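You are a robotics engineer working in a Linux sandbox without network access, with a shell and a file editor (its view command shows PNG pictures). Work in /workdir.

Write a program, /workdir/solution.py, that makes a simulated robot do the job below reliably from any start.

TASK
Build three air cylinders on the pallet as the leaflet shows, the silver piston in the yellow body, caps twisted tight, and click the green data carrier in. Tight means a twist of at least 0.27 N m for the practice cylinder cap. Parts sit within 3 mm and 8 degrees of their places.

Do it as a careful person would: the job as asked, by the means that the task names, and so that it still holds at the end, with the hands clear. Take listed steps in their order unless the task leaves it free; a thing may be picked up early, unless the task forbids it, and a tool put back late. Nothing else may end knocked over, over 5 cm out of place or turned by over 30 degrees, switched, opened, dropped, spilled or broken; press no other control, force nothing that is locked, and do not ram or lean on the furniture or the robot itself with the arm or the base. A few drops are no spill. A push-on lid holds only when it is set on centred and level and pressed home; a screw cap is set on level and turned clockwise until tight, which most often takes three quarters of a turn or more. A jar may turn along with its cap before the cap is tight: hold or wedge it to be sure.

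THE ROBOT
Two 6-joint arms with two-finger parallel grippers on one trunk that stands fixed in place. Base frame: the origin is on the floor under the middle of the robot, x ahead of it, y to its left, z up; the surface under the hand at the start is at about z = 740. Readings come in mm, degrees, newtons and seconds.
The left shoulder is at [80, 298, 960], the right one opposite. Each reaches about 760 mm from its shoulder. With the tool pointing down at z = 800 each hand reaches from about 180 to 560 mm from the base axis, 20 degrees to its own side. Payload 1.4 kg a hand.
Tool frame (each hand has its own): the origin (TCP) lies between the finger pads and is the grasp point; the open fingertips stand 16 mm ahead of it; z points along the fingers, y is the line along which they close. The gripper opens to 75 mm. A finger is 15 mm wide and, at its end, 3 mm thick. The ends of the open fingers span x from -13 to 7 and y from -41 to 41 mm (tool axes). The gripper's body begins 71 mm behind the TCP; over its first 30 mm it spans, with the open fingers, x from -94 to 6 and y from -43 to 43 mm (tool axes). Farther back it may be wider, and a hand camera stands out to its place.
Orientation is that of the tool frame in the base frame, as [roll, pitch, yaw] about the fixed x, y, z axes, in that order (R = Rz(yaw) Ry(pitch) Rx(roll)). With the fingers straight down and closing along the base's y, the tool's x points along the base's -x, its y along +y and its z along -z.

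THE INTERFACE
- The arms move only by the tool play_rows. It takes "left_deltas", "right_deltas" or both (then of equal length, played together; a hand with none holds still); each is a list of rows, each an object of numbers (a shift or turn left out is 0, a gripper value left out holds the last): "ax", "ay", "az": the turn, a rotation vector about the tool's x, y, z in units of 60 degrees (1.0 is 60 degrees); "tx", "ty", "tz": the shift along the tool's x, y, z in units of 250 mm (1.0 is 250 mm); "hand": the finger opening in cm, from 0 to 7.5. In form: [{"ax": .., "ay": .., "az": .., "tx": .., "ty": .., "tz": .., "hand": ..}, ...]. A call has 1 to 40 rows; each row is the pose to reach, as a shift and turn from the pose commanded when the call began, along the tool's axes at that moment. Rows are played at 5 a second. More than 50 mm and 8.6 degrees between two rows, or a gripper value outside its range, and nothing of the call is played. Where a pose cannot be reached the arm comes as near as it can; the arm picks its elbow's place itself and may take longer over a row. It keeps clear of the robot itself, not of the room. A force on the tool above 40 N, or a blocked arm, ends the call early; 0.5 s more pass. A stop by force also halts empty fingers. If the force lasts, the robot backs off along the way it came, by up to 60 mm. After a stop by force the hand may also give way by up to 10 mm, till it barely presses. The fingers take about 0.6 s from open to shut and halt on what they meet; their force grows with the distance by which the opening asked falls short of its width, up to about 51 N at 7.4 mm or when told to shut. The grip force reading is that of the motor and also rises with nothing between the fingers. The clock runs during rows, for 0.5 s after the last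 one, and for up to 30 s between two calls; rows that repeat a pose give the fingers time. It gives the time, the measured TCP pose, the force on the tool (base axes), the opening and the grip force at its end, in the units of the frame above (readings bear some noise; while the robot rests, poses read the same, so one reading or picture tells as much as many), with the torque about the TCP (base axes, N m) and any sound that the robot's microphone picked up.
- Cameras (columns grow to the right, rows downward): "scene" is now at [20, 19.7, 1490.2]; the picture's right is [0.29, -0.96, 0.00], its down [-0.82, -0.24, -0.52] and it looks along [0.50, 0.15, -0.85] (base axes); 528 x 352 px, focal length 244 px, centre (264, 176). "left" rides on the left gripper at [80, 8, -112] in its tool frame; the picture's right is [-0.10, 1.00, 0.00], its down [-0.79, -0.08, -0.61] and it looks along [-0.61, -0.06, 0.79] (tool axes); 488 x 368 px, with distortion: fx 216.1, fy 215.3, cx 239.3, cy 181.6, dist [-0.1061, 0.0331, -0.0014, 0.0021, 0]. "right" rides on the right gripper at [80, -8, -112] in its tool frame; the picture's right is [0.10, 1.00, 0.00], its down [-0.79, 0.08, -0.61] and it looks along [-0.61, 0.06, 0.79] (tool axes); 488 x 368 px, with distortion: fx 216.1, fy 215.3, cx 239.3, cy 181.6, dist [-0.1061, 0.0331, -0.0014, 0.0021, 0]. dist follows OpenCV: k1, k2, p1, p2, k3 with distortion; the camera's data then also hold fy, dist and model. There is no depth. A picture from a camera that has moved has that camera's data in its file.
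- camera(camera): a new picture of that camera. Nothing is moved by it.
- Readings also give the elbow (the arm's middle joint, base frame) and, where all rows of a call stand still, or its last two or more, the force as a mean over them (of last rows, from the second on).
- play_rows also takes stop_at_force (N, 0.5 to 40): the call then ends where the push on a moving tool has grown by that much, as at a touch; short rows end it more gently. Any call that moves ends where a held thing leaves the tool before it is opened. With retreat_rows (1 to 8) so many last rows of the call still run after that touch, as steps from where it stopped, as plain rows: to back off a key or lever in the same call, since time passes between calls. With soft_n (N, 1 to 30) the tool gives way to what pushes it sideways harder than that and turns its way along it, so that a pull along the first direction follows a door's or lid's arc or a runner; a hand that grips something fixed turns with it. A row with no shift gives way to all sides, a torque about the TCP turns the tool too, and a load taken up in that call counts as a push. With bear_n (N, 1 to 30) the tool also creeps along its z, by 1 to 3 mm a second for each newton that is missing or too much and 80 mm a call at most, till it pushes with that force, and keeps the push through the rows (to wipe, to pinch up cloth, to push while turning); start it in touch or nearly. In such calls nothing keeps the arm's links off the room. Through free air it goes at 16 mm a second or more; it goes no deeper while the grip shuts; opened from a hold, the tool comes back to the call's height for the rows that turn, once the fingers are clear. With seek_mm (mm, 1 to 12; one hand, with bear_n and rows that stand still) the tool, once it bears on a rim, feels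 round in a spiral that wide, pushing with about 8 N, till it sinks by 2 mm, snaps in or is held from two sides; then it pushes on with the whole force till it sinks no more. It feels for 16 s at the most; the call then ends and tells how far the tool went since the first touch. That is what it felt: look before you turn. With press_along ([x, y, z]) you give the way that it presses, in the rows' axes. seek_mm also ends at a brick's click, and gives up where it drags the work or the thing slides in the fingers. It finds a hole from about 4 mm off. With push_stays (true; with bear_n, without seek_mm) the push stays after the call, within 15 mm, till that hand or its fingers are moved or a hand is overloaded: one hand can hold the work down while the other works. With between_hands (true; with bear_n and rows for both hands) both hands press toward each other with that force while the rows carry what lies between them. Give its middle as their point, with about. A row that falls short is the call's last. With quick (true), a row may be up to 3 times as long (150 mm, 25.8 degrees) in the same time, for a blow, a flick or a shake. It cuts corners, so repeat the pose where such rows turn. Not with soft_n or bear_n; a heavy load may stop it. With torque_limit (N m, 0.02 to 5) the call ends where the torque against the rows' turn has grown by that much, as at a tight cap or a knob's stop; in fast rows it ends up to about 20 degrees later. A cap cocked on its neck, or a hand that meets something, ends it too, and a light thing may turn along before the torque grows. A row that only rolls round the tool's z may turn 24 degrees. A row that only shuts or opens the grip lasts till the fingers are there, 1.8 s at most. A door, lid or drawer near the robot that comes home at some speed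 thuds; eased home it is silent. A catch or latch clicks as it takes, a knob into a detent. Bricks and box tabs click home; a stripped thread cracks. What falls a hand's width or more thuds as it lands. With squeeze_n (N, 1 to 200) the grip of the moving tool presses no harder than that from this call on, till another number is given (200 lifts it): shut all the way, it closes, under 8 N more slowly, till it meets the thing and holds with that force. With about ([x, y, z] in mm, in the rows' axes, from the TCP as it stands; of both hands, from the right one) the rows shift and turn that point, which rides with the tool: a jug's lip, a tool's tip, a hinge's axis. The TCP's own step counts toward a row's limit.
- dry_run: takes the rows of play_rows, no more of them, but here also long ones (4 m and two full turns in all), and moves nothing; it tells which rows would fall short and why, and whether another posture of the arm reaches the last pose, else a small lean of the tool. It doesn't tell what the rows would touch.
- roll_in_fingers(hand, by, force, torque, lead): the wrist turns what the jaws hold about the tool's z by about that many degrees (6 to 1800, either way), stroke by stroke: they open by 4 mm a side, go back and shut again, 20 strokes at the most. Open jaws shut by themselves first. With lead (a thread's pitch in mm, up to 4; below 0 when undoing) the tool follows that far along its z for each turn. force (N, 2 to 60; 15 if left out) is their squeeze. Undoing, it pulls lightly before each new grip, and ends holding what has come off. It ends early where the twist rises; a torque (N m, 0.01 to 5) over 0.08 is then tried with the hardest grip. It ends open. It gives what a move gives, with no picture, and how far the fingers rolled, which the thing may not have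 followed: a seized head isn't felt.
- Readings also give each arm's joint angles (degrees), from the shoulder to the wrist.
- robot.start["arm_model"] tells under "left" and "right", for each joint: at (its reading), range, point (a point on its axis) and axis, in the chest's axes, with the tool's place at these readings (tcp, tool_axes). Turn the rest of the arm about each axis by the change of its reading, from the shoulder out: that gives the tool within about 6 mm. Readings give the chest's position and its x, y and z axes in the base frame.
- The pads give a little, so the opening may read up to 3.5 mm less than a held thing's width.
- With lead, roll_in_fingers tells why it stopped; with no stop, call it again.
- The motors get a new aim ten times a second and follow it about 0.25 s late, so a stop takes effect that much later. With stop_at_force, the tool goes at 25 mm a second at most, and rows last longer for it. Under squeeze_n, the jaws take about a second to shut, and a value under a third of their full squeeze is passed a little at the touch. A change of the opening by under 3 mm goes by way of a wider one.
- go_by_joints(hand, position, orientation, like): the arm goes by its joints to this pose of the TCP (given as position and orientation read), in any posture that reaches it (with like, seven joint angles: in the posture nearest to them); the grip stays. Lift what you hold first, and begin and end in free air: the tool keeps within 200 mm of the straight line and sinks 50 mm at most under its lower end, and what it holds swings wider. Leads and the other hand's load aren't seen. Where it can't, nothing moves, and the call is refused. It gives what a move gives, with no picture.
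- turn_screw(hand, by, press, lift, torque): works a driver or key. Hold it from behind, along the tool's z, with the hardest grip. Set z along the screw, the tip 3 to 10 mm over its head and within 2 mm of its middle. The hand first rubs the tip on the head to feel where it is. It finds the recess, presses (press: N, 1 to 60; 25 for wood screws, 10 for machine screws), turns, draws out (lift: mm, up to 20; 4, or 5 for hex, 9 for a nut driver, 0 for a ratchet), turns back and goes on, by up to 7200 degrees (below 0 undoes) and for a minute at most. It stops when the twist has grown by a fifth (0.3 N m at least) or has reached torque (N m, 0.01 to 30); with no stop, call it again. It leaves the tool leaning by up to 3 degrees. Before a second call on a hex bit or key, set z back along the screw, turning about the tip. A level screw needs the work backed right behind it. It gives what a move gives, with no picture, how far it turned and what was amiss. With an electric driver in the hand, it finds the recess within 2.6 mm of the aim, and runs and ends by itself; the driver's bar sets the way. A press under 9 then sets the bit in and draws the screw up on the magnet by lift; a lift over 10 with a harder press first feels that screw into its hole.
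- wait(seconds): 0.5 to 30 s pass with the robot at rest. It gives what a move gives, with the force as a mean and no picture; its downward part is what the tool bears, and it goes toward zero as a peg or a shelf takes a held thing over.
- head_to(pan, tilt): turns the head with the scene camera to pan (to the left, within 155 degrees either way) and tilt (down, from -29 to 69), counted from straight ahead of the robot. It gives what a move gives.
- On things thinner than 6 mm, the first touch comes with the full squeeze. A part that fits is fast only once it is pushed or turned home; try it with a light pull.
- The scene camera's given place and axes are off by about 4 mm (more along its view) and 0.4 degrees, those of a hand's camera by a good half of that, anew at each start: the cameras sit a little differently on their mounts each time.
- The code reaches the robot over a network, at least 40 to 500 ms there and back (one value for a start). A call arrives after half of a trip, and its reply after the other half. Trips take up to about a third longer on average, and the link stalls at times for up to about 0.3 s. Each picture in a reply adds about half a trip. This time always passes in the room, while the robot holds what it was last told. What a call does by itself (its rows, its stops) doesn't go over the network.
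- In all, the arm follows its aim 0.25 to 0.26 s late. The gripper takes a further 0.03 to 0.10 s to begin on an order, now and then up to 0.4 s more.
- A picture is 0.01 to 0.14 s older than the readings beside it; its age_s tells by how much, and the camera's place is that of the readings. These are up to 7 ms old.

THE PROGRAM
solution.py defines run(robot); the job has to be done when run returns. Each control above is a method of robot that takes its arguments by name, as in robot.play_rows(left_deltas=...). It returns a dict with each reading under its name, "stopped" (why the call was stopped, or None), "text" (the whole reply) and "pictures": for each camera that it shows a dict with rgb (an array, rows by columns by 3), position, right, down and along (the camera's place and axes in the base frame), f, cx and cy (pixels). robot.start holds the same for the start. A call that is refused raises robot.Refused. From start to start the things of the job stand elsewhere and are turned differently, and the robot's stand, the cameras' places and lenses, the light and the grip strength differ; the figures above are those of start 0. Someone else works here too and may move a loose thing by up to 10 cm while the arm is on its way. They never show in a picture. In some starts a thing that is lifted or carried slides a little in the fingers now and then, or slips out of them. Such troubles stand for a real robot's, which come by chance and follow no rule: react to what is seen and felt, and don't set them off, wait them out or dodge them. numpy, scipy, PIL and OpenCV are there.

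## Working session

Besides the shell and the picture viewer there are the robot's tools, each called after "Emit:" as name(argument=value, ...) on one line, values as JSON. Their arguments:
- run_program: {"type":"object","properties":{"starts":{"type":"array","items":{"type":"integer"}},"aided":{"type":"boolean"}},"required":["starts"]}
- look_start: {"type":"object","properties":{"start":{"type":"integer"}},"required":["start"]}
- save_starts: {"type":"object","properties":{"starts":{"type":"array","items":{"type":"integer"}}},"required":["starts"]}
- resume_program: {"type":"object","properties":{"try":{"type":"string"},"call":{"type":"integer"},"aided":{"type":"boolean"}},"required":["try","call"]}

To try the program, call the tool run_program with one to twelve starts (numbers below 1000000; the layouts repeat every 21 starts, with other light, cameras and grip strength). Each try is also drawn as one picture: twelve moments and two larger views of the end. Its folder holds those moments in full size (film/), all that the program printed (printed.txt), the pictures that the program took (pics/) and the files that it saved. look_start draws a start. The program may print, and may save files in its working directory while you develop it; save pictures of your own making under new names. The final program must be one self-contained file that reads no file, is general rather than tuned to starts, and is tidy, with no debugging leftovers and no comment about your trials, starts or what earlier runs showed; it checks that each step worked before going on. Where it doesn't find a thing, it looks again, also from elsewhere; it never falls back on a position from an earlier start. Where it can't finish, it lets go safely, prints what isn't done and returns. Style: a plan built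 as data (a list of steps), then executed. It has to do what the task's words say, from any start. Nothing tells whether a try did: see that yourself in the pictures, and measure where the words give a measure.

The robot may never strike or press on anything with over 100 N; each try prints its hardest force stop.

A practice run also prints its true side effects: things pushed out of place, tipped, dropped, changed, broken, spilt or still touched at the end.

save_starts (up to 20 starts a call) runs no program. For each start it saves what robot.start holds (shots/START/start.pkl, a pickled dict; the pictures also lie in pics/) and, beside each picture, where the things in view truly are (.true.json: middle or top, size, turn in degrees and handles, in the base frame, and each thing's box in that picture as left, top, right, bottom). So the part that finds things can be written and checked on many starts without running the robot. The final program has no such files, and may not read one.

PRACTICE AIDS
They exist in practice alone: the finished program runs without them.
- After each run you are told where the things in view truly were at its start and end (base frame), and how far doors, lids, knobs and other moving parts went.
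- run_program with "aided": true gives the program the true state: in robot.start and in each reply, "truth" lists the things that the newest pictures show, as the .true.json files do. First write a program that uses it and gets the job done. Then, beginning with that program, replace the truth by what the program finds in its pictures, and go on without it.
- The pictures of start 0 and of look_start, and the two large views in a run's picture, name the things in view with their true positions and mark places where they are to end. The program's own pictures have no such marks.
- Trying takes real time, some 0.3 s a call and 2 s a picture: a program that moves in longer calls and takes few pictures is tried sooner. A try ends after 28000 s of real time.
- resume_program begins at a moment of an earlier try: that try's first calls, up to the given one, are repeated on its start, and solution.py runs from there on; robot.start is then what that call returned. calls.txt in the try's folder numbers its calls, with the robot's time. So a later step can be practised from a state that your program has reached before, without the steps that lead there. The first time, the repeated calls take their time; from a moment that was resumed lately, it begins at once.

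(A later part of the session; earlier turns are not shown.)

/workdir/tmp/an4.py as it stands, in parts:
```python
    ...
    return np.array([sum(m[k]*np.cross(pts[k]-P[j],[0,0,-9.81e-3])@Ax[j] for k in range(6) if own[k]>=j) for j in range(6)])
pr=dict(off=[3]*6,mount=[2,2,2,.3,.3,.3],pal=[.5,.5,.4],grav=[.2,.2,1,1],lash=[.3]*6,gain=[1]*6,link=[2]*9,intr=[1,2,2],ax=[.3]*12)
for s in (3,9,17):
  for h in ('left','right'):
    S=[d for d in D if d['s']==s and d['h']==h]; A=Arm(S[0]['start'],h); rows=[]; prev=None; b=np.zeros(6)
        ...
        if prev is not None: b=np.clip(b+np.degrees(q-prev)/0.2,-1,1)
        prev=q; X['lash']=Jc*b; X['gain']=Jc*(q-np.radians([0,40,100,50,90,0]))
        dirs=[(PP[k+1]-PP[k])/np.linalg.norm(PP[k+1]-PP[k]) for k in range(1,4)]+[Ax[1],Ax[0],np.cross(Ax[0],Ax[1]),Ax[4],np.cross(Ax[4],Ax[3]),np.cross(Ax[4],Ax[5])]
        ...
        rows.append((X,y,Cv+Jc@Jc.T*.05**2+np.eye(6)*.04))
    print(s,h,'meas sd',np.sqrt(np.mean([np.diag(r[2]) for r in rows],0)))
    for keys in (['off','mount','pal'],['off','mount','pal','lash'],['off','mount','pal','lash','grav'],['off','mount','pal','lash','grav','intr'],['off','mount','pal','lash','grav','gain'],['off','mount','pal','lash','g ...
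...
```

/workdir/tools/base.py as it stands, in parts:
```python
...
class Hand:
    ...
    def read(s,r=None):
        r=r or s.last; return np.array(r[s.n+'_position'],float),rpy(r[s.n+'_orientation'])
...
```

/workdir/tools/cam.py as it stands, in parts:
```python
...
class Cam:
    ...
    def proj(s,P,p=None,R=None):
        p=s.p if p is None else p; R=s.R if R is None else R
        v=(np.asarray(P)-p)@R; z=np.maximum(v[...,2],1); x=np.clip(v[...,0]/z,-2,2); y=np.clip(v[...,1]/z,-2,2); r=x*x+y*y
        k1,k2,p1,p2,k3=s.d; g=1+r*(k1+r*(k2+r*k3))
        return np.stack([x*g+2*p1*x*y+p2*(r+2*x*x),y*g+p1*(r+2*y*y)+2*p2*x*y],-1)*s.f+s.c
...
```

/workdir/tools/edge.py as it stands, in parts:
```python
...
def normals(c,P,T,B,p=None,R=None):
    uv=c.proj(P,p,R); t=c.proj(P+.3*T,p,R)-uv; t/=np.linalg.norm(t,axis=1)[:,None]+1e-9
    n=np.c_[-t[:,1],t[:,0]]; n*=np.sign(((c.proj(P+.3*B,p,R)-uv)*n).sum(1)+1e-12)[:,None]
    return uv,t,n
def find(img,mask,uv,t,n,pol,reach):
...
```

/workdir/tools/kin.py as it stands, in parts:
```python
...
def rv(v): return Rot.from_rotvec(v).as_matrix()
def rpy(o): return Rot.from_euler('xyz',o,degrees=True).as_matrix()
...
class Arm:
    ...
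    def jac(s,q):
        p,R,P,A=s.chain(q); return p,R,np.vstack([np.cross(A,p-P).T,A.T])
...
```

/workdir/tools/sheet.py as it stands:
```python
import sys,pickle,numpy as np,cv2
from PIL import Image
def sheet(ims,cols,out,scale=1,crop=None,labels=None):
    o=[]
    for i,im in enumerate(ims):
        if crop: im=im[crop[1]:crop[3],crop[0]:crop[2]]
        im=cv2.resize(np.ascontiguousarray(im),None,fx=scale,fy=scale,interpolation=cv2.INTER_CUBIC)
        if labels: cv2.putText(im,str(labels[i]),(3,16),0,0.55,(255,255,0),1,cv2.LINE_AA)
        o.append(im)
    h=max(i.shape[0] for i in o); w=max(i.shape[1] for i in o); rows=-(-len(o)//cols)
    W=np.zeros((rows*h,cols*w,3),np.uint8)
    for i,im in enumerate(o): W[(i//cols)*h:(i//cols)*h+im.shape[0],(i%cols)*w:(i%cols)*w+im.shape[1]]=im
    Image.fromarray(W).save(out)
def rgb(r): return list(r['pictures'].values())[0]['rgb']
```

View /workdir/tmp/a.png

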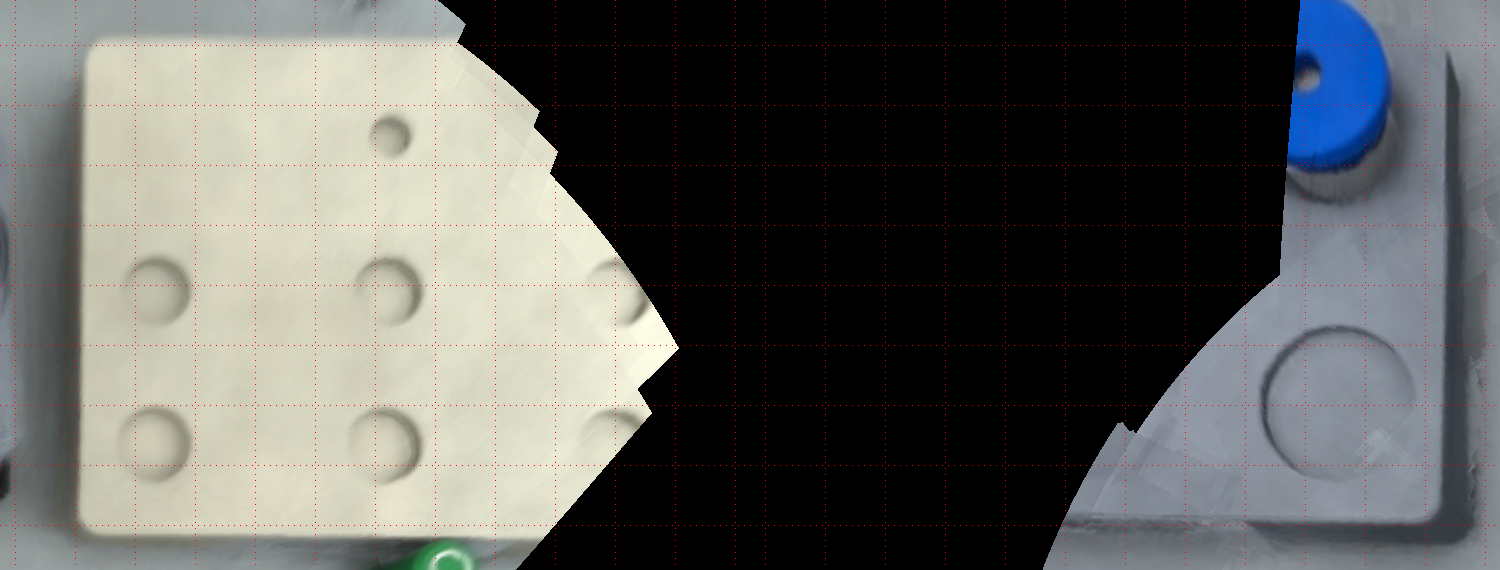

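View /workdir/tmp/b.png

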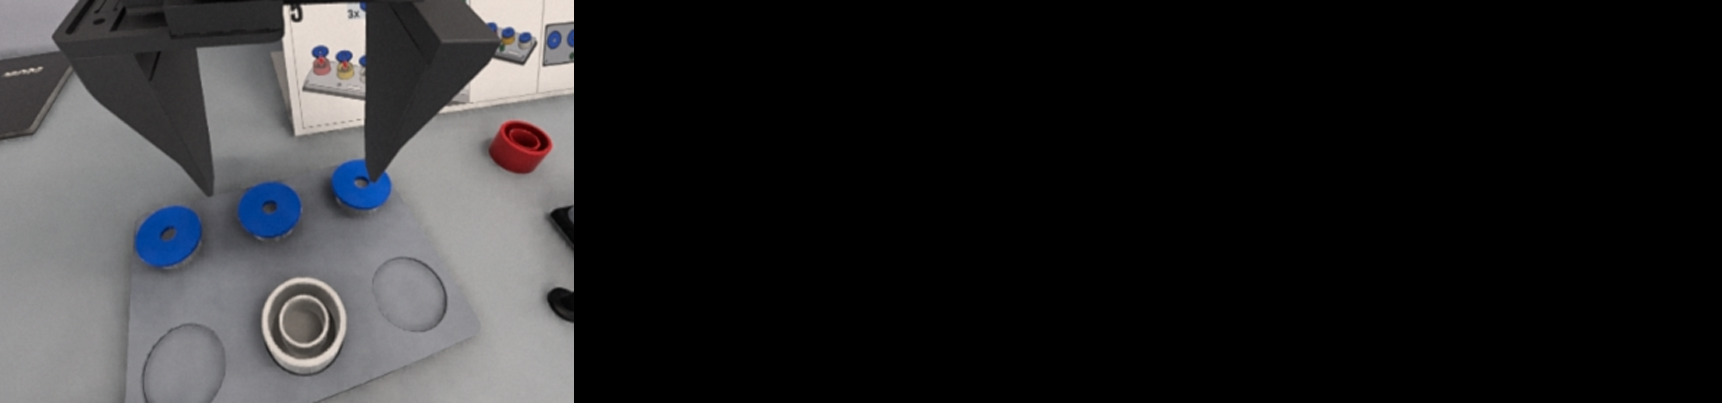

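```bash
cd /workdir; python3 - <<'E'
s=open('tmp/an4.py').read()
s=s.replace("X['gain']=","X['tq']=Jc*np.degrees(d['cmd']-q); X['quad']=Jc*(q-np.radians([0,40,100,50,90,0]))**2; X['gain']=").replace("ax=[.3]*12)","ax=[.3]*12,tq=[.3]*6,quad=[1]*6)")
a=s.index("    print(s,h,'meas sd'")
s=s[:a]+"    ALL.append(rows[1:])\n"+'''
import itertools
def ev(pr,keys,floor=0):
    tot=0; xs=[]
    for rows in ALL:
        sg=np.concatenate([pr[k] for k in keys]); M=np.vstack([np.hstack([X[k] for k in keys]) for X,y,C in rows]); y=np.concatenate([r[1] for r in rows])
        from scipy.linalg import block_diag
        K=M@(M*sg**2).T+block_diag(*[r[2] for r in rows]); a=np.linalg.solve(K,y); tot+=.5*(y@a+np.linalg.slogdet(K)[1]); xs.append(sg**2*(M.T@a))
    return round(tot,1),np.array(xs)
b=['off','mount','pal','grav']
for ex in (['lash'],['tq'],['lash','tq'],['lash','tq','gain'],['lash','tq','link'],['lash','tq','ax'],['lash','tq','intr'],['lash','tq','gain','quad'],['lash','tq','gain','link','ax','intr']):
    print(ex,ev(pr,b+ex)[0])
keys=b+['lash','tq','gain','link','ax','intr','quad']
for it in range(2):
  for k in keys:
    if k in('pal',): continue
    sc={f:ev({**pr,k:np.array(pr[k])*f},keys)[0] for f in(.3,.6,1,1.7,3)}; f=min(sc,key=sc.get); pr[k]=np.array(pr[k])*f
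print(ev(pr,keys)[0]); xs=ev(pr,keys)[1]; a=0
for k in keys: n=len(pr[k]); print(k,np.array(pr[k])[:4],'mean',xs[:,a:a+n].mean(0),'sd',xs[:,a:a+n].std(0)); a+=n
'''
s=s.replace("for s in (3,9,17):","ALL=[]\nfor s in (3,9,17):")
open('tmp/an5.py','w').write(s)
E
python3 tmp/an5.py
cat > tmp/fing.py <<'E'
import sys; sys.path.insert(0,'tools'); sys.path.insert(0,'tmp')
from pal1 import *
S=[]
for s in range(21):
    d=pickle.load(open(f'shots/{s}/start.pkl','rb'))
    for h in('left','right'):
        c=Cam(d['pictures'][h]); R=rpy(d[h+'_orientation']); p=np.array(d[h+'_position']); c.p=R.T@(c.p-p); c.R=R.T@c.R
        S.append([c,cv2.GaussianBlur(c.rgb.astype(np.float32).mean(2),(0,0),.7)/100,np.zeros(6)])
F=np.array([-7.5,-44, 6,3, 8.5,6, 10,14, 11,17, 15.5])
def model(F):
    C=[]
    for s in(1,-1):
        m=lambda x,y,z:np.array([x,s*(37.5+y),z])
        C.append(seg(m(F[0],0,13),m(F[1],0,-37),14,(-1,0,0.6)))
        V=[m(F[2],F[3],13),m(F[4],F[5],0),m(F[6],F[7],-38),m(F[8],F[9],-60)]
        for a,b,n in zip(V,V[1:],(4,10,8)): C.append(seg(a,b,n,(0,s,0)))
        C.append(seg(m(4.5,0.5,F[10]),m(4.5,2.5,F[10]),2,(0.3,0,1)))
    return [np.vstack([c[k] for c in C]) for k in range(3)]
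mask=np.zeros((368,488),np.uint8)
for reach in(7,5,3,2,2):
    M=[]
    for c,img,x in S:
        p,R=c.p+x[:3],rv(np.radians(x[3:]))@c.R; P,T,B=model(F); uv,t,n=normals(c,P,T,B,p,R); off,st,vis=find(img,mask,uv,t,n,np.ones(len(P)),reach); M.append((uv+n*off[:,None],n,np.clip(st/.1,0,1)))
    from scipy.sparse import lil_matrix
    def res(y):
        P=model(F+y[:11])[0]; o=[]
        for k,((c,img,x),m) in enumerate(zip(S,M)):
            x=x+y[11+6*k:17+6*k]; o+=[((c.proj(P,c.p+x[:3],rv(np.radians(x[3:]))@c.R)-m[0])*m[1]).sum(1)*m[2],x/[3,3,3,.4,.4,.4]]
        return np.concatenate(o+[y[:11]/3])
    n=len(M[0][0])+6; Sp=lil_matrix((n*42+11,11+252),dtype=int); Sp[:,:11]=1
    for k in range(42): Sp[n*k:n*k+n,11+6*k:17+6*k]=1
    f=least_squares(res,np.zeros(263),jac_sparsity=Sp,loss='soft_l1',f_scale=.6,max_nfev=10); F=F+f.x[:11]
    for k in range(42): S[k][2]=S[k][2]+f.x[11+6*k:17+6*k]
X=np.array([s[2] for s in S]); print(F,X.mean(0),X.std(0)); print(np.median(f.fun[:-11].reshape(42,-1),0)[:38])
E
python3 tmp/fing.py
```

```text
['lash'] 1423.0
['tq'] 1325.8
['lash', 'tq'] 1324.1
['lash', 'tq', 'gain'] 965.8
['lash', 'tq', 'link'] 952.9
['lash', 'tq', 'ax'] 1085.5
['lash', 'tq', 'intr'] 1247.9
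['lash', 'tq', 'gain', 'quad'] 943.1
['lash', 'tq', 'gain', 'link', 'ax', 'intr'] 535.8
439.6
off [1.08 1.08 1.08 1.08] mean [-0.26 -0.5  -0.31 -0.32  0.62  0.14] sd [0.46 0.45 1.08 0.96 0.89 1.79]
mount [2.  2.  2.  0.3] mean [ 1.62 -0.47 -0.34 -0.08  0.12  0.05] sd [1.43 1.13 0.93 0.3  0.12 0.13]
pal [0.5 0.5 0.4] mean [-0.26 -0.03 -0.02] sd [0.18 0.17 0.52]
grav [0.12 0.12 0.6  0.6 ] mean [-0.02 -0.04  0.38  0.1 ] sd [0.03 0.08 0.34 0.11]
lash [0.05 0.05 0.05 0.05] mean [-0.12 -0.02  0.01 -0.01 -0.02 -0.03] sd [0.01 0.02 0.02 0.01 0.01 0.02]
tq [0.09 0.09 0.09 0.09] mean [-0.14 -0.04 -0.02 -0.03 -0.11 -0.05] sd [0.02 0.02 0.02 0.01 0.02 0.02]
gain [1 1 1 1] mean [ 1.34  1.13  0.56 -0.05 -0.18 -0.01] sd [0.78 0.63 0.33 0.56 0.43 0.15]
link [5.78 5.78 5.78 5.78] mean [-1.18  2.01  0.2  -2.29 -2.46  2.82 -1.18 -0.86 -0.41] sd [3.83 3.19 0.66 2.24 3.5  7.98 1.11 1.16 2.26]
ax [0.51 0.51 0.51 0.51] mean [ 0.36 -0.08  0.   -0.06  0.19 -0.05  0.11  0.04  0.02 -0.05 -0.24 -0.11] sd [0.92 0.8  0.12 0.11 0.15 0.08 0.16 0.13 0.22 0.21 0.32 0.22]
intr [1 2 2] mean [-0.86 -0.44 -0.73] sd [0.92 0.96 0.51]
quad [0.18 0.18 0.18 0.18] mean [ 0.06  0.02  0.03  0.01 -0.01 -0.03] sd [0.06 0.02 0.08 0.06 0.01 0.11]
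[-10.06 -42.97   9.36   1.41   3.41   7.87  12.12  12.86   9.76  24.68  20.9 ] [ 0.09  0.19  2.93 -0.11  0.04 -0.01] [2.34 1.67 2.4  0.28 0.16 0.06]
[ 0.33  0.17 -0.09 -0.22 -0.19 -0.12 -0.05 -0.    0.06  0.13  0.11  0.13  0.09  0.    0.21 -0.07 -0.31 -0.37 -0.41  0.18  0.41  0.35  0.35  0.33  0.16  0.11 -0.01 -0.09 -0.17 -0.22 -0.19 -0.21 -0.17
 -0.11 -0.    0.02  0.18 -0.09]
```

```bash
cd /workdir; python3 - <<'E'
s=open('tmp/fing.py').read()
s=s.replace("return np.concatenate(o+[y[:11]/3])","return np.concatenate(o+[(F+y[:11]-F0)/SG,20*(np.array([s[2] for s in S])+y[11:].reshape(-1,6)).mean(0)*[1,1,1,5,5,5]])")
s=s.replace("def model(F)","F0=F.copy(); SG=np.array([3,3,.1,3,.1,3,.1,3,.1,3,3])\ndef model(F)").replace("(n*42+11,11+252)","(n*42+17,11+252)").replace("Sp[:,:11]=1","Sp[:,:11]=1; Sp[-6:,:]=1").replace("f.fun[:-11]","f.fun[:-17]").replace("loss='soft_l1',f_scale=.6,","")
open('tmp/fing.py','w').write(s)
E
python3 tmp/fing.py
cat > tmp/v.py <<'E'
import sys; sys.path.insert(0,'tools'); sys.path.insert(0,'tmp')
from pal1 import *
import json
# leaflet: corners from the brightest big blob
out=[]
for s in (3,4,5,8,9,10,12,14,16,17,18,19,20):
    d=pickle.load(open(f'shots/{s}/start.pkl','rb')); c=Cam(d['pictures']['scene']); g=c.rgb.astype(float).mean(2)
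    u=c.proj([729,80,873]); thr=0.82*np.percentile(g[max(0,int(u[1])-30):int(u[1])+30,int(u[0])-30:int(u[0])+30],75)
    m=cv2.morphologyEx(np.uint8(g>thr),cv2.MORPH_CLOSE,np.ones((3,3))); n,lab,st,_=cv2.connectedComponentsWithStats(m)
    k=np.bincount(lab[max(0,int(u[1])-20):int(u[1])+20,int(u[0])-20:int(u[0])+20].ravel(),minlength=2)[1:].argmax()+1
    h=cv2.convexHull(np.argwhere(lab==k)[:,::-1].astype(np.int32)); q=cv2.approxPolyDP(h,8,True)[:,0]
    if len(q)!=4: print(s,len(q)); continue
    q=q[np.argsort(q[:,1])]; print(s,c.hit(q[2:].astype(float),740)[:,:2].ravel(),c.hit(q[:2].astype(float),1006)[:,:2].ravel())
E
python3 tmp/v.py; python3 - <<'E'
import pickle,glob
seen=set()
for f in glob.glob('/workdir/runs/00[46]*/log.pkl'):
    for e in pickle.load(open(f,'rb')):
        T=e[3] if e[0]=='pic' else (e[1].get('truth',[]) if isinstance(e[1],dict) else [])
        for t in T:
            if 'practice' not in t['name'] and 'board' not in t['name'] and 'carrier' not in t['name'] and str(t) not in seen: seen.add(str(t)); print(f[-20:],t)
E
```

```text
[ -7.72 -41.27   6.05   4.02   7.8    3.24  10.12  13.73  11.03  22.03  17.99] [ 0.12  0.27  0.08 -0.03  0.01 -0.02] [2.34 1.62 2.33 0.2  0.14 0.12]
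[ 0.3   0.1  -0.16 -0.32 -0.35 -0.28 -0.24 -0.12 -0.05  0.01  0.04  0.08  0.16  0.01  0.56  0.04 -0.5  -1.   -0.9  -0.2   0.54  1.25  1.25  0.96  0.64  0.3  -0.02 -0.39 -0.58 -0.48 -0.49 -0.56 -0.45
 -0.19  0.41  0.17  0.16 -0.15]
3 [ 657.34 -138.38  640.2   287.08] [ 800.98 -129.99  783.7   291.71]
4 [ 707.65  307.91  661.8  -107.81] [ 742.74  266.97  795.74 -123.49]
5 5
8 [ 705.78 -213.02  656.74  207.64] [ 728.77 -175.67  741.9   209.15]
9 5
10 5
12 [752.19 336.69 699.12 -80.71] [ 835.52 -102.15  808.96  293.06]
14 [ 661.12  275.01  682.07 -145.71] [ 786.28  276.08  727.35 -122.6 ]
16 [ 685.89  305.54  632.55 -114.15] [ 755.04  251.26  774.18 -133.59]
17 [ 648.05  298.63  645.37 -120.92] [ 787.32  294.18  786.29 -122.96]
18 [692.46 347.21 675.32 -71.41] [724.09 307.66 759.28 -67.96]
19 [ 689.92  242.85  653.35 -177.29] [ 757.08  217.16  791.75 -185.73]
20 [ 672.51  286.16  654.25 -126.66] [ 792.6   249.83  791.56 -136.99]
s/004_start3/log.pkl {'name': 'air cylinder leaflet', 'centre': [729.0, 80.0, 873.0], 'size': [420.0, 193.0, 265.0], 'yaw': -87.0, 'tilt': 0, 'foot_top_z': [740.0, 1005.0]}
s/006_start2/log.pkl {'name': 'air cylinder leaflet', 'centre': [793.0, 64.0, 873.0], 'size': [420.0, 193.0, 265.0], 'yaw': -84.0, 'tilt': 0, 'foot_top_z': [740.0, 1005.0]}
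s/006_start7/log.pkl {'name': 'air cylinder leaflet', 'centre': [784.0, 156.0, 873.0], 'size': [420.0, 193.0, 265.0], 'yaw': -90.0, 'tilt': 0, 'foot_top_z': [740.0, 1005.0]}
s/006_start7/log.pkl {'name': 'notebook', 'centre': [770.0, 815.0, 746.0], 'size': [155.0, 210.0, 13.0], 'yaw': -84.0, 'tilt': 0, 'foot_top_z': [740.0, 753.0]}
s/006_start4/log.pkl {'name': 'air cylinder leaflet', 'centre': [767.0, 85.0, 873.0], 'size': [420.0, 193.0, 265.0], 'yaw': -97.0, 'tilt': 0, 'foot_top_z': [740.0, 1005.0]}
s/006_start4/log.pkl {'name': 'insulating tape', 'centre': [810.0, -565.0, 749.0], 'size': [62.0, 62.0, 19.0], 'yaw': 0.0, 'tilt': 0, 'foot_top_z': [740.0, 759.0]}
/006_start15/log.pkl {'name': 'air cylinder leaflet', 'centre': [755.0, 48.0, 873.0], 'size': [420.0, 193.0, 265.0], 'yaw': -85.0, 'tilt': 0, 'foot_top_z': [740.0, 1005.0]}
/006_start15/log.pkl {'name': 'notebook', 'centre': [770.0, 765.0, 746.0], 'size': [155.0, 210.0, 13.0], 'yaw': -84.0, 'tilt': 0, 'foot_top_z': [740.0, 753.0]}
s/006_start6/log.pkl {'name': 'air cylinder leaflet', 'centre': [812.0, 70.0, 873.0], 'size': [420.0, 193.0, 265.0], 'yaw': -95.0, 'tilt': 0, 'foot_top_z': [740.0, 1005.0]}
s/006_start6/log.pkl {'name': 'notebook', 'centre': [820.0, 765.0, 746.0], 'size': [155.0, 210.0, 13.0], 'yaw': -84.0, 'tilt': 0, 'foot_top_z': [740.0, 753.0]}
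s/006_start6/log.pkl {'name': 'insulating tape', 'centre': [860.0, -615.0, 749.0], 'size': [62.0, 62.0, 19.0], 'yaw': 0.0, 'tilt': 0, 'foot_top_z': [740.0, 759.0]}
/006_start13/log.pkl {'name': 'air cylinder leaflet', 'centre': [779.0, 111.0, 873.0], 'size': [420.0, 193.0, 265.0], 'yaw': -87.0, 'tilt': 0, 'foot_top_z': [740.0, 1005.0]}
/006_start13/log.pkl {'name': 'notebook', 'centre': [770.0, 865.0, 746.0], 'size': [155.0, 210.0, 13.0], 'yaw': -84.0, 'tilt': 0, 'foot_top_z': [740.0, 753.0]}
```

```bash
cd /workdir; cat > tmp/an6.py <<'E'
import sys; sys.path.insert(0,'tools')
from kin import *; import pickle,glob
np.set_printoptions(precision=2,suppress=True,linewidth=200)
for f in sorted(glob.glob('runs/00[56]*/log.pkl'))[::2]:
    L=pickle.load(open(f,'rb')); st=L[0][1]
    for h in ['left','right']:
        A=Arm(st,h); E=[];T=[]
        for e in L:
            if e[0]!='j' or e[1]!=h: continue
            r=e[3]; q=np.radians(np.array(r[h+'_joint angles'])[J]); p,R,Jm=A.jac(q)
            T.append(-(Jm[:3].T@r[h+'_contact_force']/1000+Jm[3:].T@r[h+'_moment'])); E.append(e[2]-q)
        E=np.array(E);T=np.array(T); o=[]
        fits=[np.polyfit(E[:,j],T[:,j],1) for j in range(6)]
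        print(f[5:17],h,'K',np.array([k[0] for k in fits]),'c',np.array([k[1] for k in fits]),'res',np.array([np.std(T[:,j]-np.polyval(fits[j],E[:,j])) for j in range(6)]))
E
python3 tmp/an6.py
python3 - <<'E'
s=open('/workdir/tmp/fing.py').read()
a=s.index('F=np.array'); b=s.index('mask=np')
s=s[:a]+'''F=np.array([-7.7,-41.3, 3,4, 6,13, 15,20, 16,0,0.]); F0=F.copy(); SG=np.full(11,3.)
def model(F):
    C=[]
    for s in(1,-1):
        m=lambda x,y,z:np.array([x,s*(37.5+y),z])
        C.append(seg(m(F[0],0,13),m(F[1],0,-37),14,(-1,0,0.6)))
        C.append(seg(m(7,F[2],12),m(8,F[3],2),4,(0,s,0)))
        C.append(seg(m(9,F[4],-10),m(10,F[5],-36),10,(0,s,0)))
        C.append(seg(m(10,F[6],-42),m(11,F[7],-58),8,(0,s,0)))
        C.append(seg(m(4.5,0.5,F[8]),m(4.5,2.5,F[8]),2,(0.3,0,1)))
    return [np.vstack([c[k] for c in C]) for k in range(3)]
'''+s[b:]
open('/workdir/tmp/fing.py','w').write(s)
E
python3 tmp/fing.py
```

```text
005_start17/ left K [ 47.74  -2.12  82.65 -17.77   0.25   7.2 ] c [ 0.   -0.32 -0.37 -0.33 -0.03  0.04] res [0.27 1.05 1.55 1.6  0.18 0.15]
005_start17/ right K [42.13  3.1  42.33 18.52 -1.92  8.5 ] c [ 0.03 -0.03 -0.    0.16  0.    0.02] res [0.24 1.05 1.61 1.58 0.11 0.11]
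005_start9/l left K [ 33.74  -0.7   78.47 -21.18   0.84   6.97] c [-0.02 -0.23 -0.04 -0.14 -0.01  0.01] res [0.27 1.11 1.32 1.49 0.14 0.13]
005_start9/l right K [41.04 15.61 61.63 -4.14 -1.7   5.89] c [ 0.08 -0.25 -0.1  -0.23 -0.03  0.02] res [0.28 1.14 1.36 1.41 0.13 0.11]
006_start15/ left K [ 44.06   2.66  89.15 -14.41   1.12   8.94] c [-0.04  0.1   0.43  0.46  0.02 -0.02] res [0.24 1.2  1.59 1.87 0.13 0.04]
006_start15/ right K [34.95 -3.62 80.68 23.03 -1.64  6.15] c [-0.   -0.16  0.43  0.47 -0.06 -0.01] res [0.18 1.22 1.64 1.77 0.11 0.04]
006_start4/l left K [ 24.36  -4.36 100.05  21.88  -3.71   5.59] c [-0.11 -0.04  0.59  0.44 -0.   -0.  ] res [0.19 1.03 1.4  1.83 0.1  0.04]
006_start4/l right K [ -1.8  -11.06  93.05  64.49  -7.99   6.33] c [-0.08 -0.33  0.48 -0.16 -0.02 -0.02] res [0.31 1.23 1.73 1.39 0.09 0.03]
006_start7/l left K [ 48.48 -19.07  79.95  11.67  -1.16   5.43] c [ 0.01 -0.67  0.45 -0.55  0.04 -0.03] res [0.29 1.44 1.76 2.36 0.13 0.04]
006_start7/l right K [ 34.97   3.22  70.07 -18.29   0.69   5.38] c [-0.04 -0.05  0.5   0.46  0.07 -0.01] res [0.23 1.21 1.51 1.54 0.13 0.04]
[ -7.43 -41.07   2.72   3.67   4.19  13.05  16.02  20.73  17.62   0.     0.  ] [-0.    0.24 -0.   -0.02  0.   -0.02] [2.23 1.56 2.24 0.16 0.14 0.11]
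[ 0.28  0.02 -0.16 -0.33 -0.37 -0.31 -0.26 -0.12 -0.08 -0.01  0.03  0.11  0.18  0.03  0.09  0.07  0.04  0.04 -0.72 -0.05  0.37  0.36  0.27  0.15  0.06 -0.07 -0.16 -0.3   0.2   0.04 -0.07 -0.19 -0.27
 -0.34 -0.12  0.53  0.1  -0.11]
```

```bash
cd /workdir; cat > tmp/an6.py <<'E'
import sys; sys.path.insert(0,'tools')
from kin import *; import pickle,glob
np.set_printoptions(precision=2,suppress=True,linewidth=200)
for f in sorted(glob.glob('runs/00[5]*/log.pkl')):
    L=pickle.load(open(f,'rb')); st=L[0][1]
    for h in ['left','right']:
        A=Arm(st,h); X1=[];X2=[];F=[];M=[];X3=[]
        for e in L:
            if e[0]!='j' or e[1]!=h: continue
            r=e[3]; q=np.radians(np.array(r[h+'_joint angles'])[J]); p,R,Jm=A.jac(q); Jm[:3]/=1000; d=e[2]-q
            X1.append(-np.linalg.pinv(Jm[:3].T)*d); X2.append(-np.linalg.inv(Jm.T)*d); F.append(r[h+'_contact_force']); M.append(r[h+'_moment'])
        X1=np.array(X1);X2=np.array(X2);F=np.array(F);M=np.array(M)
        for nm,X,y in(('pinv',X1,F),('inv F',X2[:,:3],F),('inv M',X2[:,3:],M)):
            k=np.linalg.lstsq(X.reshape(-1,6),y.ravel(),rcond=None)[0]; print(f[5:17],h,nm,k,(y-X@k).std(0),y.std(0))
E
python3 tmp/an6.py | head -9
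```

```text
005_start17/ left pinv [ 44.8   34.33 145.18 -34.24  47.89 278.  ] [4.9  1.92 1.81] [6.33 2.82 1.8 ]
005_start17/ left inv F [49.4  44.7  24.75 -9.6  -7.72  3.36] [2.95 1.34 1.01] [6.33 2.82 1.8 ]
005_start17/ left inv M [-5.2   0.48 -0.55  2.56  4.23  5.16] [0.03 0.03 0.03] [0.09 0.09 0.09]
005_start17/ right pinv [ 28.46  51.04  60.47  24.85  17.22 318.43] [4.28 3.24 2.17] [5.41 3.87 1.83]
005_start17/ right inv F [35.28 17.83 -1.84 -9.56  1.3  12.65] [4.38 3.24 1.68] [5.41 3.87 1.83]
005_start17/ right inv M [-3.11  0.26 -0.47  1.39  4.29  4.78] [0.04 0.04 0.03] [0.09 0.07 0.07]
005_start3/l left pinv [ 51.26  19.91 127.41 -52.02 -16.7  -31.79] [3.78 1.43 1.69] [6.06 2.94 1.98]
005_start3/l left inv F [42.14 33.62 20.13 -3.71 23.79  4.  ] [2.48 1.14 0.94] [6.06 2.94 1.98]
005_start3/l left inv M [-7.04  0.17 -0.68  2.78  4.99  5.3 ] [0.03 0.03 0.03] [0.1  0.09 0.07]
```

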